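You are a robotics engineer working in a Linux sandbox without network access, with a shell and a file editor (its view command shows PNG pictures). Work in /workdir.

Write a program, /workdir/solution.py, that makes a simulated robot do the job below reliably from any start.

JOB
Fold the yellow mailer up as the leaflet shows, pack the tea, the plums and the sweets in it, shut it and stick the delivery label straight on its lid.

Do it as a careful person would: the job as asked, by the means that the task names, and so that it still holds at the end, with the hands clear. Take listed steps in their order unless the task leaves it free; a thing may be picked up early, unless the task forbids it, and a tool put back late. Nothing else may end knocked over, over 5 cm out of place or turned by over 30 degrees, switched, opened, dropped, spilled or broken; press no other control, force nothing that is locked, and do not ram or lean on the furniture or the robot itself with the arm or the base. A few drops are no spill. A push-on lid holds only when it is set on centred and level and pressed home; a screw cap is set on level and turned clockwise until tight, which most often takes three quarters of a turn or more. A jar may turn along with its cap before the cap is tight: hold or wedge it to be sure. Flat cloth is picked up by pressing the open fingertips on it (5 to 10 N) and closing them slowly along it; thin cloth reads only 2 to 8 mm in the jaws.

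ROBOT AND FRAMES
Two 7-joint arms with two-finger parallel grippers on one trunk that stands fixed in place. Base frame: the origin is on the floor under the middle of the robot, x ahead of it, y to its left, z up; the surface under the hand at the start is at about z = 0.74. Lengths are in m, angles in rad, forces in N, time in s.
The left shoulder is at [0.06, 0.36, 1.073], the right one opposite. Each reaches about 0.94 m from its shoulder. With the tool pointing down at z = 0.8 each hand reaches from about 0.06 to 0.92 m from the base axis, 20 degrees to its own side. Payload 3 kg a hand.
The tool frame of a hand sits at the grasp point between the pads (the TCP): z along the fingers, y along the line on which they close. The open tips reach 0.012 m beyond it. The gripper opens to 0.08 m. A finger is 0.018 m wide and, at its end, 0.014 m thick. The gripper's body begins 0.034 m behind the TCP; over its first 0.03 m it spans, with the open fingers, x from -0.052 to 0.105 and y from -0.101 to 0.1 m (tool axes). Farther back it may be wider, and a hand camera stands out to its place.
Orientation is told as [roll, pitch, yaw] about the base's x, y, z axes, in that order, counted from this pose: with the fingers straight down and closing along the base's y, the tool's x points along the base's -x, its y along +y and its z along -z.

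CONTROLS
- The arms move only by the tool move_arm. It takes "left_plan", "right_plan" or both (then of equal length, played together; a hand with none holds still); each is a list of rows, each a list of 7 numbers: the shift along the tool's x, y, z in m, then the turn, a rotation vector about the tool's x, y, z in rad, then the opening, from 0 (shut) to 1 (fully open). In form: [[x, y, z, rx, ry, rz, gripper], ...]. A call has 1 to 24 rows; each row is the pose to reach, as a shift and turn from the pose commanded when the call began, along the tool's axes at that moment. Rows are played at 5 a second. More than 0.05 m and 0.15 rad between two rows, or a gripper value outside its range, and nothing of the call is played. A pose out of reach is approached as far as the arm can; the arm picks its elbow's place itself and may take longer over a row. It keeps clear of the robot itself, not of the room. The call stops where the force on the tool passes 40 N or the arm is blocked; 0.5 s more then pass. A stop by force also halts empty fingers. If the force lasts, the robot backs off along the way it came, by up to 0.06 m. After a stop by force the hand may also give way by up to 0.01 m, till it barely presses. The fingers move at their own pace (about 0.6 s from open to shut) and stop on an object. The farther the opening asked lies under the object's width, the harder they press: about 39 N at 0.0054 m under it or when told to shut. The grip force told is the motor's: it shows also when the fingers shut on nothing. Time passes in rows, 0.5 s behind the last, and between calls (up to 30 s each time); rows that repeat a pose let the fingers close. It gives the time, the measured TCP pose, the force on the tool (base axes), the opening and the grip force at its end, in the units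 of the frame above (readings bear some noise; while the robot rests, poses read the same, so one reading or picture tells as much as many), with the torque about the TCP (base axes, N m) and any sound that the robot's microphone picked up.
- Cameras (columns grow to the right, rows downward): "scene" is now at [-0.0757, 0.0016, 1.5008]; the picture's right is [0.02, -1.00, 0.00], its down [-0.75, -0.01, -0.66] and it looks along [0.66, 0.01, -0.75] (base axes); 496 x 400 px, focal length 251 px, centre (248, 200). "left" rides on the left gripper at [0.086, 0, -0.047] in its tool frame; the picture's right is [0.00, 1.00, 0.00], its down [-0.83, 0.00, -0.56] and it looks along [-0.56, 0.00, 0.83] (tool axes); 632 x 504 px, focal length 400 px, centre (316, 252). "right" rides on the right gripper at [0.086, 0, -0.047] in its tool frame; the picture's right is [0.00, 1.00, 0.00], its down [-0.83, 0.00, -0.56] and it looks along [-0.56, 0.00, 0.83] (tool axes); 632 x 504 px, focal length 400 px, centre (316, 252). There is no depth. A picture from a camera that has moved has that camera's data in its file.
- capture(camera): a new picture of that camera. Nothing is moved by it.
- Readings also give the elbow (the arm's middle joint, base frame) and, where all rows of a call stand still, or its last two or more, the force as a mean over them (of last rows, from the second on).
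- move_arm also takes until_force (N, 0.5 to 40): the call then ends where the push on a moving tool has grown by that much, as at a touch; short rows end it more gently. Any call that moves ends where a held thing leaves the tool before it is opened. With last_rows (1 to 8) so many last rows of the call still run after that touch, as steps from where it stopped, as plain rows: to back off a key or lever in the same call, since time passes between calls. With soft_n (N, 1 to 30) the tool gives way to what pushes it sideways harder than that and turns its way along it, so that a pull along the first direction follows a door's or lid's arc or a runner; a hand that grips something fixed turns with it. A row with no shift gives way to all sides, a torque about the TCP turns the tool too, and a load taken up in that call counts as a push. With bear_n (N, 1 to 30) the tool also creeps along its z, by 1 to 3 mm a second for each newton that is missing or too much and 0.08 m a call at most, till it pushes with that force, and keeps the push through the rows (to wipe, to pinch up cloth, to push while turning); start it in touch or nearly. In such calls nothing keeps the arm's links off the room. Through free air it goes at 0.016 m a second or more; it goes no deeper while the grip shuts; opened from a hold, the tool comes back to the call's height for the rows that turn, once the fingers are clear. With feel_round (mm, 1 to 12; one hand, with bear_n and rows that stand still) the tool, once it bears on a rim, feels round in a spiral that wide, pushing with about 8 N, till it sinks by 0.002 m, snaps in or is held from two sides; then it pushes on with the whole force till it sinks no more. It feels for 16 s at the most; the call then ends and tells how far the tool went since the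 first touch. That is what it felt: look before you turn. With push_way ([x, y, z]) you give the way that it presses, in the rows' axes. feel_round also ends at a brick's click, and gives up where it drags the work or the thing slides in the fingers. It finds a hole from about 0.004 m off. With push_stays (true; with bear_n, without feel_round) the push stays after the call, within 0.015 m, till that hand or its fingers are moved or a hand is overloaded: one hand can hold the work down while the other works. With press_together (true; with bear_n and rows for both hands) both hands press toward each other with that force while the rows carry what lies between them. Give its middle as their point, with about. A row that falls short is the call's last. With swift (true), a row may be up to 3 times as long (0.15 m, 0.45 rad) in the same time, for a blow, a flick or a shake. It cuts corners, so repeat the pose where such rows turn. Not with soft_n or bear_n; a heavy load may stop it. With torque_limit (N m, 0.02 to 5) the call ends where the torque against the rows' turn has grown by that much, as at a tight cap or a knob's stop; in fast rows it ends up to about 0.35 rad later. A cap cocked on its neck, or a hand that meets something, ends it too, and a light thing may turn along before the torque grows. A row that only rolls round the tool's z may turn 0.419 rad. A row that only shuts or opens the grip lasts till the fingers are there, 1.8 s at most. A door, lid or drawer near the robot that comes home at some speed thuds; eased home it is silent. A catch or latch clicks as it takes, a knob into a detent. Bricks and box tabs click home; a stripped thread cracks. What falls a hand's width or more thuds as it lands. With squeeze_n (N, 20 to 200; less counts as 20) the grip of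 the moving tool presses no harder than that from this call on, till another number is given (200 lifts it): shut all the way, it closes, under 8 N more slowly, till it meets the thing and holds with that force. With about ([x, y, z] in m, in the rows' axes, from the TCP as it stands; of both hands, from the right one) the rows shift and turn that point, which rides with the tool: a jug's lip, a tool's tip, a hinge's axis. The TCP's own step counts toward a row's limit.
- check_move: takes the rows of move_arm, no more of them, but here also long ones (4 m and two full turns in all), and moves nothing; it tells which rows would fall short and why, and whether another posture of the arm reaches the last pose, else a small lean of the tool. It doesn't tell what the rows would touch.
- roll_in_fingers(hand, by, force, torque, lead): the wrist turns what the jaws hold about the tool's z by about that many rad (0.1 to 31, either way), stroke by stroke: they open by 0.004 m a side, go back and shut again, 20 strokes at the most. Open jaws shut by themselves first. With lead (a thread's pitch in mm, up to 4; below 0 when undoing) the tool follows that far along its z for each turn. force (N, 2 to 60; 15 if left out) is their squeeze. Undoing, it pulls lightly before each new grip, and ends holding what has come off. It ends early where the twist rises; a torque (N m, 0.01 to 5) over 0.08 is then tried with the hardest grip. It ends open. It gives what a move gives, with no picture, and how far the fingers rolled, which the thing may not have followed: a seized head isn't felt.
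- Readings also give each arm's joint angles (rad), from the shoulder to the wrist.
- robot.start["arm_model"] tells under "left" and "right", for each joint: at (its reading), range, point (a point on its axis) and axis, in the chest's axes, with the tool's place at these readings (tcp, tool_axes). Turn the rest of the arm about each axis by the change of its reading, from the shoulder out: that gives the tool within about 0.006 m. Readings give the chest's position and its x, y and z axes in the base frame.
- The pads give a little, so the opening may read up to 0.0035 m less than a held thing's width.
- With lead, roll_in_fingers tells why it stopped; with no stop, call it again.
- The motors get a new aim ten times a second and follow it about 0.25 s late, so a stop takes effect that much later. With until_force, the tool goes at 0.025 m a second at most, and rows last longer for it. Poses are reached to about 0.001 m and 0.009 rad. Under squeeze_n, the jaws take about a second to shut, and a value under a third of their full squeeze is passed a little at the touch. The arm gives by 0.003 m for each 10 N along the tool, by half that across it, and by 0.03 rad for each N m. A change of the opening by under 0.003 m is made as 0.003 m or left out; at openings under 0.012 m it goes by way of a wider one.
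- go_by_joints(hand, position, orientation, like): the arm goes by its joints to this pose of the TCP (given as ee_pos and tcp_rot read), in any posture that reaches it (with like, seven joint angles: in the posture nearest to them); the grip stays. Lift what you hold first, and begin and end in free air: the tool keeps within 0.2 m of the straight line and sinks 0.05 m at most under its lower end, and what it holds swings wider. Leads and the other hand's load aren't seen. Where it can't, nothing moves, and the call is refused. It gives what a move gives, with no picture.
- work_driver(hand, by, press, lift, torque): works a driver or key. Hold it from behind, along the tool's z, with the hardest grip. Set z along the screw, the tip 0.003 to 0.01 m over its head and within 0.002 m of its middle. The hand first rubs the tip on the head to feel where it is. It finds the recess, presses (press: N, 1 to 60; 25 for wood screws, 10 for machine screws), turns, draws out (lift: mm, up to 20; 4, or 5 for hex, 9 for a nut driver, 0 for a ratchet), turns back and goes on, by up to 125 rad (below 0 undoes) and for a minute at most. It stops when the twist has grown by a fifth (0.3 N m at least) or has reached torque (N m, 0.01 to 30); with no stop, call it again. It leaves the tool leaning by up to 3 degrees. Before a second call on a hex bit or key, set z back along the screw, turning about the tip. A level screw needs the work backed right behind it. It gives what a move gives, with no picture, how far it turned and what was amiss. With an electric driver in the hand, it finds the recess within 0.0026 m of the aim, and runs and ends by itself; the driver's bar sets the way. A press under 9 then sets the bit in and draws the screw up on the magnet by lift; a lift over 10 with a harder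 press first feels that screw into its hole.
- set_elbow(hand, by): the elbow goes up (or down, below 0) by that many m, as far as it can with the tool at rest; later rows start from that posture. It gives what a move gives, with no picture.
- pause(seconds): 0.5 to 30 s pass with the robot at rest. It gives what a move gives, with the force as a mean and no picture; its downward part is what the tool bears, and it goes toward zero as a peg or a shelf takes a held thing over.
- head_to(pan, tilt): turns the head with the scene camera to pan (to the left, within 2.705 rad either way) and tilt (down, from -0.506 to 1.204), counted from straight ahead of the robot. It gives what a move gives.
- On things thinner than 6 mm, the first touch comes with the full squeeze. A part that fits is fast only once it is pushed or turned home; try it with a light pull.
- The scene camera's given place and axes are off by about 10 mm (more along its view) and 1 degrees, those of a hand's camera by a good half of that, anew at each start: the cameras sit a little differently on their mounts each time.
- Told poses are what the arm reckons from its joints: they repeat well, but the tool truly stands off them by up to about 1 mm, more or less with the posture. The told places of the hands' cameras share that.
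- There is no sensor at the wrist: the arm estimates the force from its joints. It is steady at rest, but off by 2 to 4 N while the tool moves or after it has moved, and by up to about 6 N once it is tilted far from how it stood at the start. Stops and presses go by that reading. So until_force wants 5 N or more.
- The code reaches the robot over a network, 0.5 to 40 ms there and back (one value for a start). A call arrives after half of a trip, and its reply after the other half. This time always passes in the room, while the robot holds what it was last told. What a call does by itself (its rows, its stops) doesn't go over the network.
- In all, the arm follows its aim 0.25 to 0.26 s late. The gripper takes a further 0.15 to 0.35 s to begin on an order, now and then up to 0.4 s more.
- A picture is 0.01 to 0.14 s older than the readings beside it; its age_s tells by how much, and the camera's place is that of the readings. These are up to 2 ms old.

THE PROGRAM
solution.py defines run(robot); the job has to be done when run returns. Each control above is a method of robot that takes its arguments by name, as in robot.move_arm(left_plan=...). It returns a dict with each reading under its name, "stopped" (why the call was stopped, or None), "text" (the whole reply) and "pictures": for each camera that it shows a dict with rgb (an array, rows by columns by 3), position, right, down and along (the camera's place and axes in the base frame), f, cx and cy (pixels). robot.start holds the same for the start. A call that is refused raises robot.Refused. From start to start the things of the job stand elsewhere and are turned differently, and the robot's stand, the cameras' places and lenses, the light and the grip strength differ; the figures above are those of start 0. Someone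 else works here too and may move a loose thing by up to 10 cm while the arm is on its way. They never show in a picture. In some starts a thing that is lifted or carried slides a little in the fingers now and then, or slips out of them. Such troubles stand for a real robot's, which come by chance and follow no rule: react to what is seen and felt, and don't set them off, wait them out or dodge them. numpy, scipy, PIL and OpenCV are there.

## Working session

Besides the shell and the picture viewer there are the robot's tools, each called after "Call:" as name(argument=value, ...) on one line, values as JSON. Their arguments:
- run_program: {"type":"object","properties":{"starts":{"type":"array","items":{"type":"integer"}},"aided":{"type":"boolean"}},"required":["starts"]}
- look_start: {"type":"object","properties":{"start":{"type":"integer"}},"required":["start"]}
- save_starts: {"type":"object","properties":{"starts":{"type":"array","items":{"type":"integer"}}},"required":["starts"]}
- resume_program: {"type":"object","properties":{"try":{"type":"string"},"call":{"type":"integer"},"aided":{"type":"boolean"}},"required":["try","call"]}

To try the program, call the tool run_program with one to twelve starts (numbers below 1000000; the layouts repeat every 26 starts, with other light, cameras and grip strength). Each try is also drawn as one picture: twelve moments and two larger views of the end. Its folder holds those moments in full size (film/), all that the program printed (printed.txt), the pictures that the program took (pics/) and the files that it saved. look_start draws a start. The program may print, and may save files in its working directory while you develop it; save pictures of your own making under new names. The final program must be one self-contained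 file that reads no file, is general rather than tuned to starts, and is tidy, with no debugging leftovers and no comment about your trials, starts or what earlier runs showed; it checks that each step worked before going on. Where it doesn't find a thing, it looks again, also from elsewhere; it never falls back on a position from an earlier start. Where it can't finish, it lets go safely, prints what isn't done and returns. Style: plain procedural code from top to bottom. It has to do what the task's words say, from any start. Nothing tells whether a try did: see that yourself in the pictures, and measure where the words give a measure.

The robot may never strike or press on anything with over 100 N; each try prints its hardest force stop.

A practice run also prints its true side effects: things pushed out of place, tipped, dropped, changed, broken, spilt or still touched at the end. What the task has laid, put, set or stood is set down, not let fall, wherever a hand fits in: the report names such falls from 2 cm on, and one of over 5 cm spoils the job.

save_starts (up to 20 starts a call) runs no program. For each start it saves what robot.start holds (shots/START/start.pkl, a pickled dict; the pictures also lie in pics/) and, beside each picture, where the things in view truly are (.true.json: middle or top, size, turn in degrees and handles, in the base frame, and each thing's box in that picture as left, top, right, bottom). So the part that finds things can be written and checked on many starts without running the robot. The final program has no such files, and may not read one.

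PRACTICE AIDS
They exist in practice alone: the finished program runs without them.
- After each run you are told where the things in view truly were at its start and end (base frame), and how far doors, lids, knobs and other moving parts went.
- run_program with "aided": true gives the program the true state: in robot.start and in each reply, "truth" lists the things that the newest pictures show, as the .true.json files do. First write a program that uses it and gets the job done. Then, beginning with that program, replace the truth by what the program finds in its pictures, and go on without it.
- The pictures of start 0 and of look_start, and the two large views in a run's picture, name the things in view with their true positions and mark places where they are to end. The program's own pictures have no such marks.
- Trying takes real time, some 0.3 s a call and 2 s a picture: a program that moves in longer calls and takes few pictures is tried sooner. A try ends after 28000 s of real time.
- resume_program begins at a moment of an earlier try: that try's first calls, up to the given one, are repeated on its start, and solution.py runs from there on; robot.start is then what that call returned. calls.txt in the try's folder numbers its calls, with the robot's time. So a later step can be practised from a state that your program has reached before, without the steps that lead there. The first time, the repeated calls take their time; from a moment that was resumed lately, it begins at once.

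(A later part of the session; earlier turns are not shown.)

Call:
run_program(starts=[29,42,44,49,30,32,43,50], aided=true)

```text
start 29: the program ran to its end; ended at 946 s after 525 calls; force stops 4, the hardest at 44 N; side effects: none; picture: runs/076_start29/film.png
truly, at the start (base frame, m): yellow mailer middle [0.382, 0.125, 0.741], turned -122.0 degrees; tea middle [0.569, 0.54, 0.752], turned 124.0 degrees; yellow mailer inside top [0.385, 0.123, 0.743], turned -122.0 degrees; plums middle [0.309, 0.339, 0.751], turned 44.0 degrees; sweets middle [0.428, 0.414, 0.749], turned 96.0 degrees; delivery label middle [0.412, -0.296, 0.815], turned -99.0 degrees; yellow mailer tuck flap middle [0.6, -0.012, 0.741], turned to -0.0 degrees (shut 90.0, open 0.0); yellow mailer lid middle [0.53, 0.032, 0.741], turned to -0.0 degrees (shut 90.0, open 0.0); leaflet middle [0.838, 0.005, 0.873], turned -109.0 degrees; yellow mailer left lid wing middle [0.589, 0.124, 0.741], turned to 0.0 degrees (shut 90.0, open 0.0); yellow mailer back wall middle [0.457, 0.078, 0.741], turned to -0.0 degrees (shut 90.0, open 0.0); yellow mailer right lid wing middle [0.472, -0.061, 0.741], turned to 0.0 degrees (shut 90.0, open 0.0); yellow mailer left back ear middle [0.52, 0.181, 0.741], turned to 0.0 degrees (shut 90.0, open 0.0); yellow mailer right back ear middle [0.391, -0.023, 0.741], turned to 0.0 degrees (shut 90.0, open 0.0); yellow mailer left inner wall middle [0.487, 0.291, 0.741], turned to 0.0 degrees (shut 90.0, open 0.0); yellow mailer left outer wall middle [0.451, 0.234, 0.741], turned to -0.0 degrees (shut 90.0, open 0.0)
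truly, at the end (base frame, m): yellow mailer middle [0.506, 0.081, 0.741], turned -123.0 degrees; tea middle [0.569, 0.54, 0.752], turned 124.0 degrees; yellow mailer inside top [0.509, 0.079, 0.743], turned -123.0 degrees; plums middle [0.37, 0.511, 0.751], turned 44.0 degrees; sweets middle [0.454, 0.59, 0.749], turned 97.0 degrees; delivery label middle [0.412, -0.296, 0.815], turned -99.0 degrees; yellow mailer right inner wall middle [0.441, -0.02, 0.818], turned to 69.8 degrees (shut 90.0, open 0.0); yellow mailer right lid wing middle [0.53, -0.065, 0.851], turned to -1.3 degrees (shut 90.0, open 0.0); yellow mailer right wall top middle [0.431, -0.035, 0.792], turned to 10.3 degrees (shut 90.0, open 0.0); yellow mailer right outer wall middle [0.442, -0.018, 0.765], turned to 51.4 degrees (shut 90.0, open 0.0); yellow mailer right front ear middle [0.422, 0.023, 0.776], turned to 90.8 degrees (shut 90.0, open 0.0); yellow mailer right back ear middle [0.491, -0.023, 0.778], turned to 88.0 degrees (shut 90.0, open 0.0); yellow mailer tuck flap middle [0.613, 0.012, 0.928], turned to -0.0 degrees (shut 90.0, open 0.0); yellow mailer left inner wall middle [0.612, 0.245, 0.75], turned to 1.0 degrees (shut 90.0, open 0.0); yellow mailer left front ear middle [0.528, 0.199, 0.774], turned to 49.0 degrees (shut 90.0, open 0.0); yellow mailer lid middle [0.589, 0.027, 0.851], turned to -0.1 degrees (shut 90.0, open 0.0)
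truly, parts that move: yellow mailer tuck flap turns from 90 (shut) to 0 (open) degrees: -0 at the start, -0 to -0 on the way, -0 at the end; yellow mailer lid turns from 90 (shut) to 0 (open) degrees: -0 at the start, -1.3 to 8.6 on the way, -0.1 at the end; yellow mailer left lid wing turns from 90 (shut) to 0 (open) degrees: 0 at the start, -0.7 to 5.1 on the way, 0.9 at the end; yellow mailer back wall turns from 90 (shut) to 0 (open) degrees: -0 at the start, -0 to 92.4 on the way, 69.5 at the end; yellow mailer right lid wing turns from 90 (shut) to 0 (open) degrees: 0 at the start, -1.5 to 0 on the way, -1.3 at the end; yellow mailer left back ear turns from 90 (shut) to 0 (open) degrees: 0 at the start, 0 to 161.9 on the way, 93.2 at the end; yellow mailer right back ear turns from 90 (shut) to 0 (open) degrees: 0 at the start, 0 to 157.6 on the way, 88 at the end; yellow mailer left inner wall turns from 90 (shut) to 0 (open) degrees: 0 at the start, 0 to 1.2 on the way, 1 at the end
Once more, as the right hand fell short.
Once more, as the right hand fell short.
Once more, as the right hand fell short.
Once more, as the right hand fell short.
Once more, as stopped in row 2 (right hand): the force on the tool passed its limit at 42 N (the readings are from after the stop); the commanded pose is now the measured one.
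Once more, as stopped in row 3 (right hand): the force on the tool passed its limit at 44 N (the readings are from after the stop); the commanded pose is now the measured one.
Once more, as stopped in row 3 (right hand): the force on the tool changed by as much as was asked; the commanded pose now lies on the row's line, as far along as the tool got.
Once more, as stopped in row 3 (right hand): the force on the tool passed its limit at 42 N (the readings are from after the stop); the commanded pose is now the measured one.
Not done: folding the side walls and all that follows it, as stopped in row 3 (right hand): the force on the tool passed its limit at 43 N (the readings are from after the stop); the commanded pose is now the measured one.

start 42: the program ran to its end; ended at 633 s after 333 calls; force stops 1, the hardest at 40 N; side effects: none; picture: runs/076_start42/film.png
truly, at the start (base frame, m): yellow mailer middle [0.401, 0.136, 0.741], turned -110.0 degrees; tea middle [0.562, 0.379, 0.752], turned -129.0 degrees; yellow mailer inside top [0.405, 0.134, 0.743], turned -110.0 degrees; plums middle [0.488, 0.54, 0.751], turned -101.0 degrees; sweets middle [0.373, 0.371, 0.749], turned -26.0 degrees; delivery label middle [0.537, -0.215, 0.815], turned -123.0 degrees; yellow mailer left inner wall middle [0.467, 0.32, 0.741], turned to 0.0 degrees (shut 90.0, open 0.0); yellow mailer left wall top middle [0.456, 0.289, 0.741], turned to 0.0 degrees (shut 90.0, open 0.0); yellow mailer left front ear middle [0.36, 0.278, 0.741], turned to -0.0 degrees (shut 90.0, open 0.0); yellow mailer left outer wall middle [0.444, 0.257, 0.741], turned to -0.0 degrees (shut 90.0, open 0.0); yellow mailer right lid wing middle [0.53, -0.026, 0.741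], turned to 0.0 degrees (shut 90.0, open 0.0); yellow mailer tuck flap middle [0.644, 0.049, 0.741], turned to -0.0 degrees (shut 90.0, open 0.0); yellow mailer left back ear middle [0.523, 0.22, 0.741], turned to 0.0 degrees (shut 90.0, open 0.0); yellow mailer lid middle [0.566, 0.077, 0.741], turned to -0.0 degrees (shut 90.0, open 0.0); yellow mailer right back ear middle [0.443, -0.007, 0.741], turned to 0.0 degrees (shut 90.0, open 0.0); yellow mailer back wall middle [0.484, 0.106, 0.741], turned to -0.0 degrees (shut 90.0, open 0.0)
truly, at the end (base frame, m): yellow mailer middle [0.516, 0.224, 0.741], turned -102.0 degrees; tea middle [0.7, 0.475, 0.752], turned -129.0 degrees; yellow mailer inside top [0.52, 0.223, 0.743], turned -102.0 degrees; plums middle [0.488, 0.54, 0.751], turned -101.0 degrees; sweets middle [0.35, 0.546, 0.749], turned -26.0 degrees; delivery label middle [0.537, -0.215, 0.815], turned -123.0 degrees; yellow mailer right inner wall middle [0.49, 0.102, 0.82], turned to 65.0 degrees (shut 90.0, open 0.0); yellow mailer right wall top middle [0.487, 0.088, 0.792], turned to 7.3 degrees (shut 90.0, open 0.0); yellow mailer right lid wing middle [0.59, 0.096, 0.852], turned to 1.3 degrees (shut 90.0, open 0.0); yellow mailer left lid wing middle [0.635, 0.311, 0.852], turned to 0.1 degrees (shut 90.0, open 0.0); yellow mailer right front ear middle [0.457, 0.139, 0.776], turned to 90.0 degrees (shut 90.0, open 0.0); yellow mailer right outer wall middle [0.492, 0.109, 0.765], turned to 50.6 degrees (shut 90.0, open 0.0); yellow mailer left inner wall middle [0.557, 0.416, 0.742], turned to 0.3 degrees (shut 90.0, open 0.0); yellow mailer left front ear middle [0.496, 0.324, 0.776], turned to 93.4 degrees (shut 90.0, open 0.0); yellow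 mailer right back ear middle [0.539, 0.122, 0.778], turned to 89.0 degrees (shut 90.0, open 0.0); yellow mailer left wall top middle [0.55, 0.383, 0.742], turned to -0.0 degrees (shut 90.0, open 0.0)
truly, parts that move: yellow mailer left inner wall turns from 90 (shut) to 0 (open) degrees: 0 at the start, 0 to 0.5 on the way, 0.3 at the end; yellow mailer left wall top turns from 90 (shut) to 0 (open) degrees: 0 at the start, -0.3 to 0.4 on the way, -0 at the end; yellow mailer left front ear turns from 90 (shut) to 0 (open) degrees: -0 at the start, -0 to 162.5 on the way, 93.4 at the end; yellow mailer left outer wall turns from 90 (shut) to 0 (open) degrees: -0 at the start, -0.9 to 5 on the way, 0 at the end; yellow mailer right lid wing turns from 90 (shut) to 0 (open) degrees: 0 at the start, 0 to 5.2 on the way, 1.3 at the end; yellow mailer tuck flap turns from 90 (shut) to 0 (open) degrees: -0 at the start, -0 to -0 on the way, -0 at the end; yellow mailer left back ear turns from 90 (shut) to 0 (open) degrees: 0 at the start, -0.4 to 161.8 on the way, 93.6 at the end; yellow mailer lid turns from 90 (shut) to 0 (open) degrees: -0 at the start, -1 to 8 on the way, -0.5 at the end
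Once more, as stopped in row 3 (right hand): the force on the tool passed its limit at 40 N (the readings are from after the stop); the commanded pose is now the measured one.
Once more, as the ears were not felt.
Once more, as the ears were not felt.
Once more, as the ears were not felt.
Not done: folding the side walls and all that follows it, as the ears were not felt.

start 44: the program ran to its end; ended at 592 s after 318 calls; force stops 0; side effects: none; picture: runs/076_start44/film.png
truly, at the start (base frame, m): yellow mailer middle [0.451, -0.092, 0.741], turned -7.0 degrees; tea middle [0.604, 0.25, 0.752], turned -108.0 degrees; yellow mailer inside top [0.451, -0.088, 0.743], turned -7.0 degrees; plums middle [0.384, 0.438, 0.751], turned -92.0 degrees; sweets middle [0.307, 0.25, 0.749], turned -113.0 degrees; delivery label middle [0.57, -0.345, 0.815], turned -116.0 degrees; yellow mailer tuck flap middle [0.481, 0.163, 0.741], turned to -0.0 degrees (shut 90.0, open 0.0); yellow mailer lid middle [0.471, 0.081, 0.741], turned to -0.0 degrees (shut 90.0, open 0.0); yellow mailer right lid wing middle [0.58, 0.069, 0.741], turned to 0.0 degrees (shut 90.0, open 0.0); yellow mailer left lid wing middle [0.363, 0.095, 0.741], turned to 0.0 degrees (shut 90.0, open 0.0); label feeder middle [0.608, -0.364, 0.777], turned -116.0 degrees; yellow mailer back wall middle [0.461, -0.005, 0.741], turned to -0.0 degrees (shut 90.0, open 0.0); yellow mailer right front ear middle [0.56, -0.192, 0.741], turned to -0.0 degrees (shut 90.0, open 0.0); yellow mailer right inner wall middle [0.646, -0.115, 0.741], turned to 0.0 degrees (shut 90.0, open 0.0); yellow mailer right wall top middle [0.613, -0.111, 0.741], turned to 0.0 degrees (shut 90.0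, open 0.0); yellow mailer right back ear middle [0.581, -0.02, 0.741], turned to 0.0 degrees (shut 90.0, open 0.0)
truly, at the end (base frame, m): yellow mailer middle [0.554, 0.125, 0.741], turned -89.0 degrees; tea middle [0.678, 0.452, 0.752], turned -108.0 degrees; yellow mailer inside top [0.558, 0.125, 0.743], turned -89.0 degrees; plums middle [0.384, 0.438, 0.751], turned -92.0 degrees; sweets middle [0.307, 0.25, 0.749], turned -113.0 degrees; delivery label middle [0.57, -0.345, 0.815], turned -116.0 degrees; yellow mailer right inner wall middle [0.557, -0.027, 0.815], turned to 46.3 degrees (shut 90.0, open 0.0); yellow mailer right wall top middle [0.557, -0.023, 0.783], turned to 0.7 degrees (shut 90.0, open 0.0); yellow mailer right lid wing middle [0.649, 0.017, 0.854], turned to 0.1 degrees (shut 90.0, open 0.0); yellow mailer right front ear middle [0.513, 0.031, 0.777], turned to 93.5 degrees (shut 90.0, open 0.0); yellow mailer left lid wing middle [0.644, 0.236, 0.854], turned to 1.1 degrees (shut 90.0, open 0.0); yellow mailer left front ear middle [0.51, 0.218, 0.777], turned to 93.1 degrees (shut 90.0, open 0.0); yellow mailer right outer wall middle [0.557, 0.003, 0.761], turned to 39.8 degrees (shut 90.0, open 0.0); yellow mailer left inner wall middle [0.551, 0.321, 0.743], turned to 0.3 degrees (shut 90.0, open 0.0); yellow mailer left wall top middle [0.551, 0.288, 0.742], turned to 0.4 degrees (shut 90.0, open 0.0); yellow mailer right back ear middle [0.598, 0.032, 0.777], turned to 92.5 degrees (shut 90.0, open 0.0)
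truly, parts that move: yellow mailer tuck flap turns from 90 (shut) to 0 (open) degrees: -0 at the start, -0 to -0 on the way, 0 at the end; yellow mailer lid turns from 90 (shut) to 0 (open) degrees: -0 at the start, -0.7 to 8.5 on the way, -0.3 at the end; yellow mailer right lid wing turns from 90 (shut) to 0 (open) degrees: 0 at the start, 0 to 0.1 on the way, 0.1 at the end; yellow mailer left lid wing turns from 90 (shut) to 0 (open) degrees: 0 at the start, 0 to 5.5 on the way, 1.1 at the end; yellow mailer back wall turns from 90 (shut) to 0 (open) degrees: -0 at the start, -0 to 77.7 on the way, 72.9 at the end; yellow mailer right front ear turns from 90 (shut) to 0 (open) degrees: -0 at the start, -0 to 162.6 on the way, 93.5 at the end; yellow mailer right inner wall turns from 90 (shut) to 0 (open) degrees: 0 at the start, 0 to 86.2 on the way, 46.3 at the end; yellow mailer right wall top turns from 90 (shut) to 0 (open) degrees: 0 at the start, -0.3 to 11.7 on the way, 0.7 at the end
Once more, as the ears were not felt.
Once more, as the ears were not felt.
Once more, as the ears were not felt.
Once more, as the ears were not felt.
Not done: folding the side walls and all that follows it, as the ears were not felt.

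start 49: the program ran to its end; ended at 488 s after 292 calls; force stops 0; side effects: none; picture: runs/076_start49/film.png
truly, at the start (base frame, m): yellow mailer middle [0.539, 0.122, 0.741], turned -74.0 degrees; tea middle [0.6, 0.364, 0.752], turned 102.0 degrees; yellow mailer inside top [0.542, 0.123, 0.743], turned -74.0 degrees; plums middle [0.543, 0.462, 0.751], turned 142.0 degrees; sweets middle [0.754, 0.51, 0.749], turned -38.0 degrees; delivery label middle [0.69, -0.155, 0.815], turned -58.0 degrees; yellow mailer right outer wall middle [0.574, -0.002, 0.741], turned to -0.0 degrees (shut 90.0, open 0.0); yellow mailer right wall top middle [0.584, -0.034, 0.741], turned to 0.0 degrees (shut 90.0, open 0.0); yellow mailer right inner wall middle [0.593, -0.066, 0.741], turned to 0.0 degrees (shut 90.0, open 0.0); yellow mailer right back ear middle [0.655, 0.03, 0.741], turned to 0.0 degrees (shut 90.0, open 0.0); yellow mailer right front ear middle [0.488, -0.017, 0.741], turned to -0.0 degrees (shut 90.0, open 0.0); yellow mailer left inner wall middle [0.485, 0.311, 0.741], turned to 0.0 degrees (shut 90.0, open 0.0); label feeder middle [0.727, -0.132, 0.777], turned -58.0 degrees; yellow mailer left wall top middle [0.494, 0.279, 0.741], turned to 0.0 degrees (shut 90.0, open 0.0); yellow mailer back wall middle [0.623, 0.146, 0.741], turned to -0.0 degrees (shut 90.0, open 0.0); yellow mailer front wall middle [0.454, 0.098, 0.741], turned to 0.0 degrees (shut 90.0, open 0.0)
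truly, at the end (base frame, m): yellow mailer middle [0.528, 0.14, 0.742], turned -114.0 degrees; tea middle [0.643, 0.55, 0.752], turned 102.0 degrees; yellow mailer inside top [0.532, 0.138, 0.743], turned -114.0 degrees; plums middle [0.543, 0.462, 0.751], turned 142.0 degrees; sweets middle [0.754, 0.51, 0.749], turned -38.0 degrees; yellow mailer right lid wing middle [0.591, -0.007, 0.843], turned to 0.0 degrees (shut 90.0, open 0.0); yellow mailer right front ear middle [0.415, 0.058, 0.767], turned to -0.4 degrees (shut 90.0, open 0.0); yellow mailer left lid wing middle [0.679, 0.193, 0.844], turned to 1.4 degrees (shut 90.0, open 0.0); yellow mailer left front ear middle [0.521, 0.246, 0.779], turned to 91.7 degrees (shut 90.0, open 0.0); yellow mailer right inner wall middle [0.45, -0.04, 0.742], turned to -0.1 degrees (shut 90.0, open 0.0); yellow mailer left inner wall middle [0.607, 0.319, 0.742], turned to 0.3 degrees (shut 90.0, open 0.0); yellow mailer right wall top middle [0.463, -0.009, 0.742], turned to -0.4 degrees (shut 90.0, open 0.0); yellow mailer left wall top middle [0.593, 0.289, 0.742], turned to -0.3 degrees (shut 90.0, open 0.0); yellow mailer right back ear middle [0.534, 0.016, 0.777], turned to 50.3 degrees (shut 90.0, open 0.0); yellow mailer left back ear middle [0.612, 0.206, 0.779], turned to 91.8 degrees (shut 90.0, open 0.0); yellow mailer right outer wall middle [0.477, 0.022, 0.742], turned to 0.3 degrees (shut 90.0, open 0.0)
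truly, parts that move: yellow mailer right outer wall turns from 90 (shut) to 0 (open) degrees: -0 at the start, -0 to 1.2 on the way, 0.3 at the end; yellow mailer right wall top turns from 90 (shut) to 0 (open) degrees: 0 at the start, -0.5 to 0.1 on the way, -0.4 at the end; yellow mailer right inner wall turns from 90 (shut) to 0 (open) degrees: 0 at the start, -0.2 to 0.3 on the way, -0.1 at the end; yellow mailer right back ear turns from 90 (shut) to 0 (open) degrees: 0 at the start, 0 to 89.6 on the way, 50.3 at the end; yellow mailer right front ear turns from 90 (shut) to 0 (open) degrees: -0 at the start, -0.4 to -0 on the way, -0.4 at the end; yellow mailer left inner wall turns from 90 (shut) to 0 (open) degrees: 0 at the start, 0 to 0.7 on the way, 0.3 at the end; yellow mailer left wall top turns from 90 (shut) to 0 (open) degrees: 0 at the start, -0.3 to 1.1 on the way, -0.3 at the end; yellow mailer back wall turns from 90 (shut) to 0 (open) degrees: -0 at the start, -0 to 85.1 on the way, 60.2 at the end
Once more, as the right hand fell short.
Once more, as the right hand fell short.
Once more, as the right hand fell short.
Once more, as the right hand fell short.
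Not done: folding the ears in and all that follows it, as the right hand fell short.

start 30: the program ran to its end; ended at 892 s after 476 calls; force stops 3, the hardest at 43 N; side effects: none; picture: runs/076_start30/film.png
truly, at the start (base frame, m): yellow mailer middle [0.381, 0.141, 0.741], turned -100.0 degrees; tea middle [0.581, 0.484, 0.752], turned 65.0 degrees; yellow mailer inside top [0.385, 0.14, 0.743], turned -100.0 degrees; plums middle [0.619, 0.298, 0.751], turned -51.0 degrees; sweets middle [0.444, 0.474, 0.749], turned 31.0 degrees; delivery label middle [0.479, -0.214, 0.815], turned -125.0 degrees; yellow mailer right lid wing middle [0.535, 0.002, 0.741], turned to 0.0 degrees (shut 90.0, open 0.0); yellow mailer lid middle [0.553, 0.11, 0.741], turned to -0.0 degrees (shut 90.0, open 0.0); yellow mailer right back ear middle [0.446, 0.007, 0.741], turned to 0.0 degrees (shut 90.0, open 0.0); yellow mailer back wall middle [0.468, 0.125, 0.741], turned to -0.0 degrees (shut 90.0, open 0.0); yellow mailer left inner wall middle [0.416, 0.334, 0.741], turned to 0.0 degrees (shut 90.0, open 0.0); yellow mailer tuck flap middle [0.635, 0.096, 0.741], turned to -0.0 degrees (shut 90.0, open 0.0); yellow mailer left wall top middle [0.41, 0.301, 0.741], turned to 0.0 degrees (shut 90.0, open 0.0); yellow mailer left outer wall middle [0.404, 0.268, 0.741], turned to -0.0 degrees (shut 90.0, open 0.0); yellow mailer right outer wall middle [0.359, 0.014, 0.741], turned to -0.0 degrees (shut 90.0, open 0.0); yellow mailer left back ear middle [0.488, 0.244, 0.741], turned to 0.0 degrees (shut 90.0, open 0.0)
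truly, at the end (base frame, m): yellow mailer middle [0.527, 0.19, 0.741], turned -144.0 degrees; tea middle [0.531, 0.58, 0.752], turned 62.0 degrees; yellow mailer inside top [0.529, 0.186, 0.743], turned -144.0 degrees; plums middle [0.777, 0.535, 0.751], turned -52.0 degrees; sweets middle [0.366, 0.516, 0.749], turned 30.0 degrees; delivery label middle [0.479, -0.214, 0.815], turned -125.0 degrees; yellow mailer right lid wing middle [0.498, 0.042, 0.85], turned to -0.0 degrees (shut 90.0, open 0.0); yellow mailer right inner wall middle [0.427, 0.117, 0.819], turned to 68.2 degrees (shut 90.0, open 0.0); yellow mailer right wall top middle [0.414, 0.109, 0.792], turned to 5.6 degrees (shut 90.0, open 0.0); yellow mailer tuck flap middle [0.606, 0.08, 0.926], turned to -0.0 degrees (shut 90.0, open 0.0); yellow mailer right back ear middle [0.476, 0.097, 0.778], turned to 88.6 degrees (shut 90.0, open 0.0); yellow mailer right outer wall middle [0.431, 0.121, 0.765], turned to 50.7 degrees (shut 90.0, open 0.0); yellow mailer lid middle [0.587, 0.106, 0.849], turned to -0.4 degrees (shut 90.0, open 0.0); yellow mailer left front ear middle [0.587, 0.284, 0.776], turned to 69.4 degrees (shut 90.0, open 0.0); yellow mailer right front ear middle [0.427, 0.167, 0.776], turned to 90.6 degrees (shut 90.0, open 0.0); yellow mailer left inner wall middle [0.686, 0.304, 0.749], turned to 0.6 degrees (shut 90.0, open 0.0)
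truly, parts that move: yellow mailer right lid wing turns from 90 (shut) to 0 (open) degrees: 0 at the start, 0 to 0 on the way, -0 at the end; yellow mailer lid turns from 90 (shut) to 0 (open) degrees: -0 at the start, -1.3 to 8.5 on the way, -0.4 at the end; yellow mailer right back ear turns from 90 (shut) to 0 (open) degrees: 0 at the start, 0 to 163.1 on the way, 88.6 at the end; yellow mailer back wall turns from 90 (shut) to 0 (open) degrees: -0 at the start, -0 to 90.2 on the way, 67.5 at the end; yellow mailer left inner wall turns from 90 (shut) to 0 (open) degrees: 0 at the start, 0 to 1 on the way, 0.6 at the end; yellow mailer tuck flap turns from 90 (shut) to 0 (open) degrees: -0 at the start, -0 to -0 on the way, -0 at the end; yellow mailer left wall top turns from 90 (shut) to 0 (open) degrees: 0 at the start, -0.3 to 0.9 on the way, 0.6 at the end; yellow mailer left outer wall turns from 90 (shut) to 0 (open) degrees: -0 at the start, -1.2 to 14.3 on the way, 4.2 at the end
Once more, as the carton slipped out of the fingers.
Once more, as stopped in row 3 (right hand): the force on the tool passed its limit at 42 N (the readings are from after the stop); the commanded pose is now the measured one.
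Once more, as stopped in row 5 (right hand): the force on the tool changed by as much as was asked; the commanded pose now lies on the row's line, as far along as the tool got.
Once more, as stopped in row 3 (right hand): the force on the tool passed its limit at 43 N (the readings are from after the stop); the commanded pose is now the measured one.
Once more, as stopped in row 5 (right hand): the force on the tool changed by as much as was asked; the commanded pose now lies on the row's line, as far along as the tool got.
Not done: folding the side walls and all that follows it, as stopped in row 2 (right hand): the force on the tool passed its limit at 40 N (the readings are from after the stop); the commanded pose is now the measured one.

start 32: the program ran to its end; ended at 1074 s after 580 calls; force stops 1, the hardest at 40 N; side effects: none; picture: runs/076_start32/film.png
truly, at the start (base frame, m): yellow mailer middle [0.479, 0.103, 0.741], turned -109.0 degrees; tea middle [0.709, 0.447, 0.752], turned 112.0 degrees; yellow mailer inside top [0.483, 0.102, 0.743], turned -109.0 degrees; plums middle [0.511, 0.381, 0.751], turned 112.0 degrees; sweets middle [0.675, 0.349, 0.749], turned -43.0 degrees; delivery label middle [0.64, -0.239, 0.815], turned -89.0 degrees; yellow mailer right back ear middle [0.522, -0.039, 0.741], turned to 0.0 degrees (shut 90.0, open 0.0); yellow mailer right wall top middle [0.426, -0.051, 0.741], turned to 0.0 degrees (shut 90.0, open 0.0); yellow mailer right outer wall middle [0.437, -0.019, 0.741], turned to -0.0 degrees (shut 90.0, open 0.0); yellow mailer right inner wall middle [0.415, -0.082, 0.741], turned to 0.0 degrees (shut 90.0, open 0.0); yellow mailer right lid wing middle [0.609, -0.058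, 0.741], turned to 0.0 degrees (shut 90.0, open 0.0); yellow mailer right front ear middle [0.358, 0.018, 0.741], turned to -0.0 degrees (shut 90.0, open 0.0); yellow mailer back wall middle [0.563, 0.074, 0.741], turned to -0.0 degrees (shut 90.0, open 0.0); yellow mailer lid middle [0.644, 0.046, 0.741], turned to -0.0 degrees (shut 90.0, open 0.0); yellow mailer front wall middle [0.397, 0.132, 0.741], turned to 0.0 degrees (shut 90.0, open 0.0); yellow mailer left front ear middle [0.437, 0.245, 0.741], turned to -0.0 degrees (shut 90.0, open 0.0)
truly, at the end (base frame, m): delivery label middle [0.529, 0.155, 0.802], turned -104.0 degrees; yellow mailer right wall top middle [0.517, 0.084, 0.802], turned to 92.6 degrees (shut 90.0, open 0.0); yellow mailer left wall top middle [0.564, 0.269, 0.803], turned to 90.1 degrees (shut 90.0, open 0.0); yellow mailer right outer wall middle [0.517, 0.081, 0.772], turned to 89.6 degrees (shut 90.0, open 0.0); yellow mailer left outer wall middle [0.565, 0.272, 0.772], turned to 89.5 degrees (shut 90.0, open 0.0); yellow mailer right lid wing middle [0.521, 0.093, 0.778], turned to 93.1 degrees (shut 90.0, open 0.0); yellow mailer left lid wing middle [0.563, 0.261, 0.778], turned to 89.5 degrees (shut 90.0, open 0.0); yellow mailer right inner wall middle [0.518, 0.088, 0.772], turned to 86.7 degrees (shut 90.0, open 0.0); yellow mailer left inner wall middle [0.563, 0.265, 0.772], turned to 89.2 degrees (shut 90.0, open 0.0); yellow mailer lid middle [0.541, 0.176, 0.8], turned to 91.5 degrees (shut 90.0, open 0.0); yellow mailer front wall middle [0.485, 0.19, 0.772], turned to 89.4 degrees (shut 90.0, open 0.0); yellow mailer tuck flap middle [0.488, 0.19, 0.771], turned to 88.1 degrees (shut 90.0, open 0.0); yellow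 mailer back wall middle [0.596, 0.162, 0.772], turned to 90.9 degrees (shut 90.0, open 0.0); label feeder middle [0.683, -0.239, 0.777], turned -89.0 degrees
truly, parts that move: yellow mailer right back ear turns from 90 (shut) to 0 (open) degrees: 0 at the start, 0 to 157.8 on the way, 90 at the end; yellow mailer right wall top turns from 90 (shut) to 0 (open) degrees: 0 at the start, -0.3 to 93.8 on the way, 92.6 at the end; yellow mailer right outer wall turns from 90 (shut) to 0 (open) degrees: -0 at the start, -0 to 90.5 on the way, 89.6 at the end; yellow mailer right inner wall turns from 90 (shut) to 0 (open) degrees: 0 at the start, 0 to 139.3 on the way, 86.7 at the end; yellow mailer right lid wing turns from 90 (shut) to 0 (open) degrees: 0 at the start, 0 to 164.9 on the way, 93.1 at the end; yellow mailer right front ear turns from 90 (shut) to 0 (open) degrees: -0 at the start, -0 to 157.6 on the way, 89.5 at the end; yellow mailer back wall turns from 90 (shut) to 0 (open) degrees: -0 at the start, -0 to 92.4 on the way, 90.9 at the end; yellow mailer lid turns from 90 (shut) to 0 (open) degrees: -0 at the start, -6.4 to 91.5 on the way, 91.5 at the end
Once more, as stopped in row 2 (left hand): the force on the tool passed its limit at 40 N (the readings are from after the stop); the commanded pose is now the measured one.
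The mailer is folded, packed, shut and labelled.

start 43: the program ran to its end; ended at 875 s after 495 calls; force stops 0; side effects: none; picture: runs/076_start43/film.png
truly, at the start (base frame, m): yellow mailer middle [0.4, 0.154, 0.741], turned -102.0 degrees; tea middle [0.542, 0.491, 0.752], turned -177.0 degrees; yellow mailer inside top [0.404, 0.153, 0.743], turned -102.0 degrees; plums middle [0.387, 0.509, 0.751], turned 171.0 degrees; sweets middle [0.637, 0.387, 0.749], turned -130.0 degrees; delivery label middle [0.423, -0.104, 0.815], turned -121.0 degrees; yellow mailer right outer wall middle [0.374, 0.028, 0.741], turned to -0.0 degrees (shut 90.0, open 0.0); yellow mailer right back ear middle [0.461, 0.019, 0.741], turned to 0.0 degrees (shut 90.0, open 0.0); yellow mailer right wall top middle [0.367, -0.006, 0.741], turned to 0.0 degrees (shut 90.0, open 0.0); yellow mailer right inner wall middle [0.361, -0.038, 0.741], turned to 0.0 degrees (shut 90.0, open 0.0); label feeder middle [0.459, -0.127, 0.777], turned -121.0 degrees; yellow mailer right front ear middle [0.291, 0.053, 0.741], turned to -0.0 degrees (shut 90.0, open 0.0); yellow mailer back wall middle [0.486, 0.136, 0.741], turned to -0.0 degrees (shut 90.0, open 0.0); yellow mailer right lid wing middle [0.549, 0.012, 0.741], turned to 0.0 degrees (shut 90.0, open 0.0); yellow mailer front wall middle [0.314, 0.172, 0.741], turned to 0.0 degrees (shut 90.0, open 0.0); yellow mailer lid middle [0.571, 0.119, 0.741], turned to -0.0 degrees (shut 90.0, open 0.0)
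truly, at the end (base frame, m): yellow mailer middle [0.453, 0.314, 0.741], turned -127.0 degrees; tea middle [0.672, 0.486, 0.752], turned -177.0 degrees; yellow mailer inside top [0.456, 0.311, 0.743], turned -127.0 degrees; plums middle [0.364, 0.607, 0.751], turned 171.0 degrees; sweets middle [0.781, 0.522, 0.749], turned -148.0 degrees; delivery label middle [0.423, -0.104, 0.815], turned -121.0 degrees; yellow mailer right lid wing middle [0.463, 0.169, 0.853], turned to -0.8 degrees (shut 90.0, open 0.0); yellow mailer right inner wall middle [0.386, 0.225, 0.808], turned to 66.7 degrees (shut 90.0, open 0.0); yellow mailer right wall top middle [0.37, 0.203, 0.792], turned to 36.7 degrees (shut 90.0, open 0.0); yellow mailer left front ear middle [0.481, 0.42, 0.776], turned to 73.4 degrees (shut 90.0, open 0.0); yellow mailer tuck flap middle [0.549, 0.242, 0.931], turned to -0.0 degrees (shut 90.0, open 0.0); yellow mailer right back ear middle [0.429, 0.211, 0.777], turned to 85.7 degrees (shut 90.0, open 0.0); yellow mailer right outer wall middle [0.382, 0.219, 0.765], turned to 49.8 degrees (shut 90.0, open 0.0); yellow mailer left lid wing middle [0.594, 0.345, 0.853], turned to 0.2 degrees (shut 90.0, open 0.0); yellow mailer right front ear middle [0.364, 0.261, 0.776], turned to 88.7 degrees (shut 90.0, open 0.0); yellow mailer left inner wall middle [0.57, 0.471, 0.742], turned to 0.3 degrees (shut 90.0, open 0.0)
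truly, parts that move: yellow mailer right outer wall turns from 90 (shut) to 0 (open) degrees: -0 at the start, -0 to 90.5 on the way, 49.8 at the end; yellow mailer right back ear turns from 90 (shut) to 0 (open) degrees: 0 at the start, 0 to 158.3 on the way, 85.7 at the end; yellow mailer right wall top turns from 90 (shut) to 0 (open) degrees: 0 at the start, -0.3 to 64.9 on the way, 36.7 at the end; yellow mailer right inner wall turns from 90 (shut) to 0 (open) degrees: 0 at the start, 0 to 128.5 on the way, 66.7 at the end; yellow mailer right front ear turns from 90 (shut) to 0 (open) degrees: -0 at the start, -0 to 159.3 on the way, 88.7 at the end; yellow mailer back wall turns from 90 (shut) to 0 (open) degrees: -0 at the start, -0 to 92.4 on the way, 71.7 at the end; yellow mailer right lid wing turns from 90 (shut) to 0 (open) degrees: 0 at the start, -0.9 to 5.4 on the way, -0.8 at the end; yellow mailer front wall turns from 90 (shut) to 0 (open) degrees: 0 at the start, 0 to 128.7 on the way, 76.5 at the end
Once more, as the carton slipped out of the fingers.
Once more, as the tabs did not click home.
Once more, as stopped in row 5 (right hand): the force on the tool changed by as much as was asked; the commanded pose now lies on the row's line, as far along as the tool got.
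Once more, as stopped in row 5 (right hand): the force on the tool changed by as much as was asked; the commanded pose now lies on the row's line, as far along as the tool got.
Once more, as stopped in row 5 (right hand): the force on the tool changed by as much as was asked; the commanded pose now lies on the row's line, as far along as the tool got.
Not done: folding the side walls and all that follows it, as stopped in row 5 (right hand): the force on the tool changed by as much as was asked; the commanded pose now lies on the row's line, as far along as the tool got.

start 50: the program ran to its end; ended at 805 s after 453 calls; force stops 1, the hardest at 42 N; side effects: none; picture: runs/076_start50/film.png
truly, at the start (base frame, m): yellow mailer middle [0.565, -0.158, 0.741], turned 109.0 degrees; tea middle [0.815, 0.336, 0.752], turned 160.0 degrees; yellow mailer inside top [0.562, -0.16, 0.743], turned 109.0 degrees; plums middle [0.65, 0.196, 0.751], turned 94.0 degrees; sweets middle [0.627, 0.314, 0.749], turned -113.0 degrees; delivery label middle [0.735, -0.409, 0.815], turned -111.0 degrees; yellow mailer left outer wall middle [0.607, -0.28, 0.741], turned to -0.0 degrees (shut 90.0, open 0.0); yellow mailer back wall middle [0.482, -0.187, 0.741], turned to -0.0 degrees (shut 90.0, open 0.0); yellow mailer front wall middle [0.648, -0.13, 0.741], turned to 0.0 degrees (shut 90.0, open 0.0); yellow mailer left back ear middle [0.522, -0.3, 0.741], turned to 0.0 degrees (shut 90.0, open 0.0); yellow mailer left front ear middle [0.686, -0.244, 0.741], turned to -0.0 degrees (shut 90.0, open 0.0); yellow mailer left wall top middle [0.618, -0.312, 0.741], turned to 0.0 degrees (shut 90.0, open 0.0); yellow mailer left inner wall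 middle [0.629, -0.344, 0.741], turned to 0.0 degrees (shut 90.0, open 0.0); yellow mailer right outer wall middle [0.524, -0.036, 0.741], turned to -0.0 degrees (shut 90.0, open 0.0); yellow mailer lid middle [0.4, -0.215, 0.741], turned to -0.0 degrees (shut 90.0, open 0.0); yellow mailer left lid wing middle [0.435, -0.319, 0.741], turned to 0.0 degrees (shut 90.0, open 0.0)
truly, at the end (base frame, m): yellow mailer middle [0.517, -0.048, 0.741], turned -88.0 degrees; yellow mailer inside top [0.521, -0.048, 0.743], turned -88.0 degrees; plums middle [0.767, 0.199, 0.751], turned 94.0 degrees; sweets middle [0.627, 0.314, 0.749], turned -113.0 degrees; delivery label middle [0.735, -0.409, 0.815], turned -111.0 degrees; yellow mailer right inner wall middle [0.521, -0.174, 0.819], turned to 65.6 degrees (shut 90.0, open 0.0); yellow mailer right wall top middle [0.522, -0.188, 0.791], turned to 7.2 degrees (shut 90.0, open 0.0); yellow mailer left lid wing middle [0.604, 0.064, 0.854], turned to -0.3 degrees (shut 90.0, open 0.0); yellow mailer right lid wing middle [0.612, -0.155, 0.854], turned to -1.4 degrees (shut 90.0, open 0.0); yellow mailer right front ear middle [0.476, -0.144, 0.778], turned to 90.9 degrees (shut 90.0, open 0.0); yellow mailer left inner wall middle [0.51, 0.148, 0.743], turned to 0.3 degrees (shut 90.0, open 0.0); yellow mailer left front ear middle [0.47, 0.043, 0.778], turned to 93.9 degrees (shut 90.0, open 0.0); yellow mailer right outer wall middle [0.521, -0.167, 0.765], turned to 49.3 degrees (shut 90.0, open 0.0); yellow mailer left wall top middle [0.511, 0.114, 0.742], turned to 0.5 degrees (shut 90.0, open 0.0); yellow mailer left back ear middle [0.555, 0.054, 0.777], turned to 77.0 degrees (shut 90.0, open 0.0); yellow mailer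 right back ear middle [0.561, -0.14, 0.777], turned to 93.7 degrees (shut 90.0, open 0.0)
truly, parts that move: yellow mailer left outer wall turns from 90 (shut) to 0 (open) degrees: -0 at the start, -0 to 9 on the way, 0.5 at the end; yellow mailer back wall turns from 90 (shut) to 0 (open) degrees: -0 at the start, -0 to 92.4 on the way, 73.6 at the end; yellow mailer front wall turns from 90 (shut) to 0 (open) degrees: 0 at the start, 0 to 127.2 on the way, 69.3 at the end; yellow mailer left back ear turns from 90 (shut) to 0 (open) degrees: 0 at the start, 0 to 160.8 on the way, 77 at the end; yellow mailer left front ear turns from 90 (shut) to 0 (open) degrees: -0 at the start, -0 to 164.1 on the way, 93.9 at the end; yellow mailer left wall top turns from 90 (shut) to 0 (open) degrees: 0 at the start, -0.3 to 0.5 on the way, 0.5 at the end; yellow mailer left inner wall turns from 90 (shut) to 0 (open) degrees: 0 at the start, 0 to 0.4 on the way, 0.3 at the end; yellow mailer right outer wall turns from 90 (shut) to 0 (open) degrees: -0 at the start, -1.5 to 90.5 on the way, 49.3 at the end
Once more, as stopped in row 4 (right hand): the force on the tool passed its limit at 42 N (the readings are from after the stop); the commanded pose is now the measured one.
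Once more, as stopped in row 5 (right hand): the force on the tool changed by as much as was asked; the commanded pose now lies on the row's line, as far along as the tool got.
Once more, as stopped in row 5 (right hand): the force on the tool changed by as much as was asked; the commanded pose now lies on the row's line, as far along as the tool got.
Once more, as stopped in row 5 (right hand): the force on the tool changed by as much as was asked; the commanded pose now lies on the row's line, as far along as the tool got.
Not done: folding the side walls and all that follows it, as stopped in row 5 (right hand): the force on the tool changed by as much as was asked; the commanded pose now lies on the row's line, as far along as the tool got.
```

```bash
cd /workdir && for s in 42 50 43; do echo "== $s"; grep -E "ear rest|flap rest|B hover|B bite|B hold|corner|outer up|beside|level|t0:|z30|pinch 0|out:|rolled|STOP|FAILED|at failure" runs/076_start$s/log.txt | cut -c1-165 | sed -n 1,30p; done
```

```text
== 42
t297 c157 ear rest: M[0,0,-1]t0 Rbe=93 | l[1,-9,25]w79.9 r[-1,0,0]w50.5 
t316 c164 ear rest: M[-1,-1,-1]t0 Rfe=91 | l[0,-7,25]w79.9 r[0,2,0]w25.7 
t356 c184 ear rest: M[-1,-1,-0]t0 Lbe=94 | l[-2,-1,-2]w50.5 r[4,-5,26]w79.9 
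t374 c191 ear rest: M[-1,-0,-0]t0 Lfe=93 | l[2,-1,-2]w25.4 r[2,-4,24]w79.9 
t430 c221 flap rest: M[-0,-0,-0]t0 Rinn=45 Rout=42 | l[3,-3,3]w3.0 r[0,0,-1]w30.0 
t452 c234 B hover: M[1,0,-0]t0 | l[-1,-2,-2]w79.9 
t461 c240 B bite: M[0,-4,-0]t0 Lbe=98 lid=-0 back=73 front=92 | l[2,0,8]w38.9 
t466 c243 B hover: M[1,-3,-0]t0 Lbe=94 front=76 | l[0,-2,-3]w79.7 
t476 c250 B bite: M[3,-4,-0]t0 Lbe=96 back=71 | l[1,-3,-2]w46.7 
t478 c251 B hold: M[3,-4,-0]t0 Lfe=97 Lbe=99 | l[3,-6,22]w46.4 
t487 c253 corner: M[3,-4,-0]t0 | l[2,-7,22]w46.4 r[-2,0,3]w59.7 
t490 c254 outer up: M[3,-4,-0]t0 Rtop=4 Rinn=59 Rout=77 | l[3,-7,21]w46.7 r[0,-1,2]w59.4 
t493 c255 beside: M[3,-4,-0]t0 Rtop=9 Rinn=81 Rout=82 | l[2,-7,22]w46.7 r[1,0,1]w59.7 
t495 c256 level: M[3,-4,-0]t0 Rbe=100 Rout=93 Rfe=102 | l[3,-7,22]w46.4 r[3,1,2]w45.6 
t497 c257 t0: M[3,-4,-0]t0 Rbe=104 Rinn=103 Rfe=109 | l[3,-6,21]w46.7 r[0,-2,7]w41.0 
t498 c258 z30: M[3,-4,-0]t0 Rbe=97 Rtop=3 Rinn=117 Rfe=98 | l[2,-6,22]w46.7 r[1,-4,35]w37.0 
   STOP 260 stopped in row 3 (right hand): the force on the tool passed its limit at 40 N (the readings are from after the
   FAILED fold_side_wall (1,) stopped in row 3 (right hand): the force on the tool passed its limit at 40 N (the readings are from after the stop); the commanded pos
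t501 c261 at failure: M[3,-3,-0]t0 Rbe=90 Rtop=22 Rinn=113 Rout=90 Rfe=90 | l[2,-7,6]w46.4 r[2,0,6]w33.2 
t527 c274 B hover: M[2,-1,-0]t0 | l[-1,-3,-3]w79.7 
   FAILED fold_side_wall (1,) the ears were not felt
t532 c276 at failure: M[4,-0,-0]t0 Lfe=95 | l[2,-2,0]w79.7 
t548 c286 B hover: M[2,-0,-0]t0 | l[0,-2,-2]w79.7 
t557 c292 B bite: M[4,0,-0]t0 | l[1,-2,-2]w39.7 
t563 c295 B hover: M[4,0,-0]t0 | l[2,-2,-1]w79.7 
   FAILED fold_side_wall (1,) the ears were not felt
t567 c297 at failure: M[4,0,-0]t0 | l[1,-2,-3]w79.7 
t584 c307 B hover: M[1,-0,-0]t0 | l[0,-1,0]w79.7 
t593 c313 B bite: M[3,-2,-0]t0 Lbe=95 front=76 | l[-1,-2,-1]w40.2 
t599 c316 B hover: M[3,-2,-0]t0 Lbe=94 | l[1,0,-2]w79.9 
== 50
t380 c210 ear rest: M[0,-1,-0]t0 Lbe=93 | l[0,1,-1]w50.4 r[2,-5,25]w79.8 
t399 c217 ear rest: M[0,1,-0]t0 Lfe=94 | l[0,0,-1]w25.2 r[2,-4,25]w79.8 
t434 c237 ear rest: M[-0,-1,0]t0 Rbe=94 | l[-4,-4,26]w79.5 r[0,-1,0]w49.5 
t453 c244 ear rest: M[-0,-1,0]t0 Rfe=94 | l[-3,-4,25]w79.5 r[0,1,0]w25.2 
t503 c273 flap rest: M[-1,-0,0]t0 Rout=42 Rinn=45 | l[-2,1,5]w2.7 r[0,2,0]w29.7 
t524 c286 B hover: M[1,-1,-0]t0 | l[0,1,1]w79.8 
t532 c292 B bite: M[1,-1,-0]t0 back=86 front=87 lid=-1 | l[1,1,21]w39.6 
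t538 c295 B hover: M[2,-1,-0]t0 back=74 front=75 Lbe=90 | l[0,-1,2]w80.1 
t549 c302 B bite: M[2,-1,-0]t0 back=89 front=73 Lbe=94 Lfe=97 | l[1,-2,4]w47.4 
t551 c303 B hold: M[2,0,-0]t0 back=92 Lfe=99 | l[-1,-6,21]w46.8 
t555 c304 corner: M[2,0,-0]t0 front=72 | l[-1,-6,21]w46.8 r[2,0,2]w60.0 
t558 c305 outer up: M[2,0,-0]t0 Rout=72 Rinn=64 Rtop=5 Rwin=-2 | l[-1,-5,21]w46.8 r[3,-1,2]w60.0 
t561 c306 beside: M[2,0,-0]t0 Rinn=89 Rtop=9 | l[-1,-6,21]w46.8 r[5,1,2]w60.0 
t562 c307 level: M[2,0,-1]t0 Rout=89 Rtop=5 | l[0,-3,22]w47.1 r[8,-2,3]w45.6 
t564 c308 t0: M[1,0,-1]t0 Lbe=96 Lfe=100 Rout=90 Rinn=111 Rtop=9 | l[0,-2,22]w47.4 r[7,-2,7]w40.2 
t566 c309 z30: M[1,0,-1]t0 Rinn=119 Rtop=14 Rfe=90 | l[1,0,21]w47.4 r[6,-10,38]w30.6 
   STOP 310 stopped in row 4 (right hand): the force on the tool passed its limit at 42 N (the readings are from after the
   FAILED fold_side_wall (1,) stopped in row 4 (right hand): the force on the tool passed its limit at 42 N (the readings are from after the stop); the commanded pos
t567 c311 at failure: M[1,1,-1]t0 Rinn=116 Rtop=19 | l[0,-1,7]w47.4 r[4,2,2]w29.4 
t590 c324 B hover: M[2,-1,-0]t0 | l[-1,-1,2]w80.1 
t598 c330 B bite: M[2,-4,-0]t0 back=92 | l[-2,3,21]w40.5 
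t604 c333 B hover: M[3,-4,-0]t0 back=74 | l[-1,1,0]w80.1 
t614 c340 B bite: M[2,-3,-0]t0 back=89 Lbe=85 | l[0,1,3]w47.4 
t616 c341 B hold: M[2,-3,-0]t0 back=92 Lfe=96 | l[-3,-5,22]w46.8 
t620 c342 corner: M[2,-3,-0]t0 | l[-2,-4,22]w46.8 r[1,-1,1]w60.0 
t623 c343 outer up: M[2,-3,-0]t0 | l[-1,-4,22]w46.8 r[4,3,0]w60.0 
   FAILED fold_side_wall (1,) stopped in row 5 (right hand): the force on the tool changed by as much as was asked; the commanded pose now lies on the row's line, as
t625 c345 at failure: M[2,-3,-0]t0 Rout=42 Rinn=96 Rtop=11 | l[-2,-4,22]w46.8 r[3,-1,3]w60.0 
t645 c358 B hover: M[3,-2,-0]t0 | l[0,0,2]w80.1 
t654 c364 B bite: M[3,-10,-0]t0 back=92 Lbe=79 | l[-1,5,22]w40.8 
== 43
   STOP 60 stopped in row 6 (left hand): the held thing left the tool; the commanded pose is now the measured one
   FAILED crease_back_wall () the carton slipped out of the fingers
t81 c62 at failure: M[-1,1,-1]t0 | l[1,0,2]w0.0 
t367 c212 ear rest: M[-2,1,-0]t0 Rbe=91 | l[3,-1,26]w80.0 r[-1,-1,1]w50.0 
t386 c219 ear rest: M[-2,1,-0]t0 Rfe=92 | l[4,-1,26]w80.0 r[0,2,1]w25.5 
t424 c239 ear rest: M[-2,1,0]t0 Lbe=93 | l[2,3,1]w50.5 r[4,-1,25]w80.0 
t442 c246 ear rest: M[-2,-2,0]t0 Lfe=92 | l[1,1,2]w26.0 r[4,-2,25]w80.0 
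t496 c276 flap rest: M[-2,0,-0]t0 Rout=36 Rinn=48 | l[0,0,3]w3.0 r[0,1,0]w30.0 
t516 c289 B hover: M[-1,0,-0]t0 | l[-1,5,1]w80.0 
t524 c295 B bite: M[-1,0,-0]t0 back=86 front=89 Lbe=89 | l[0,2,21]w38.7 
t530 c298 B hover: M[1,0,-0]t0 back=76 front=76 | l[0,1,-1]w80.0 
t540 c305 B bite: M[2,6,-1]t0 back=80 front=88 Lfe=85 | l[0,2,4]w47.0 
t542 c306 B hold: M[2,6,-1]t0 front=90 | l[1,4,21]w45.7 
t549 c308 corner: M[2,6,-1]t0 | l[1,5,23]w45.5 r[0,-1,2]w59.7 
t553 c309 outer up: M[2,6,-1]t0 Rout=70 Rtop=7 Rinn=64 | l[1,5,23]w45.5 r[1,0,2]w59.7 
t556 c310 beside: M[2,6,-1]t0 Rout=75 Rtop=11 Rinn=85 | l[1,4,23]w45.5 r[2,-1,3]w59.7 
t557 c311 level: M[2,6,-1]t0 Rout=90 Rinn=82 | l[-1,3,20]w46.0 r[4,-1,3]w45.5 
t559 c312 t0: M[1,7,-0]t0 Rinn=109 Rfe=94 | l[-1,3,23]w45.7 r[2,-2,3]w41.0 
t560 c313 z30: M[-1,6,-0]t0 Rtop=20 Rinn=128 Rfe=92 Lbe=92 Lfe=88 | l[-1,4,22]w45.5 r[3,1,12]w25.7 
   STOP 315 stopped in row 1 (right hand): the held thing left the tool; the commanded pose is now the measured one
t570 c319 pinch 0.0944: M[-1,6,-0]t0 Rtop=56 Rinn=123 Rfe=90 | l[0,1,23]w44.2 r[-6,1,1]w9.0 
t573 c321 out: M[0,7,-0]t0 | l[1,1,22]w44.7 r[-11,1,2]w21.5 
t579 c324 pinch 0.0951: M[0,7,-0]t0 Rtop=59 Rinn=121 | l[1,1,22]w44.5 r[-2,-1,3]w9.0 
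t581 c326 out: M[0,7,-0]t0 | l[2,1,22]w44.5 r[-13,1,1]w21.7 
t587 c329 pinch 0.0960: M[1,7,-0]t0 | l[1,1,22]w44.7 r[-3,0,2]w9.0 
t589 c331 out: M[1,7,-1]t0 | l[1,1,22]w45.0 r[-12,1,1]w22.2 
t595 c334 pinch 0.0968: M[3,7,-1]t0 Rtop=62 Rinn=118 Lbe=90 Lfe=86 | l[1,1,22]w45.0 r[-3,0,3]w9.0 
t597 c336 out: M[3,7,-1]t0 Rtop=60 Rinn=120 | l[1,1,22]w45.0 r[-11,1,2]w22.0 
t603 c339 pinch 0.0975: M[3,7,-1]t0 Rtop=62 Rinn=118 | l[1,1,21]w45.0 r[-4,-1,2]w9.0 
t606 c341 out: M[3,7,-1]t0 Rtop=59 Rinn=120 Lfe=84 | l[1,2,22]w45.2 r[-12,1,2]w22.0 
```

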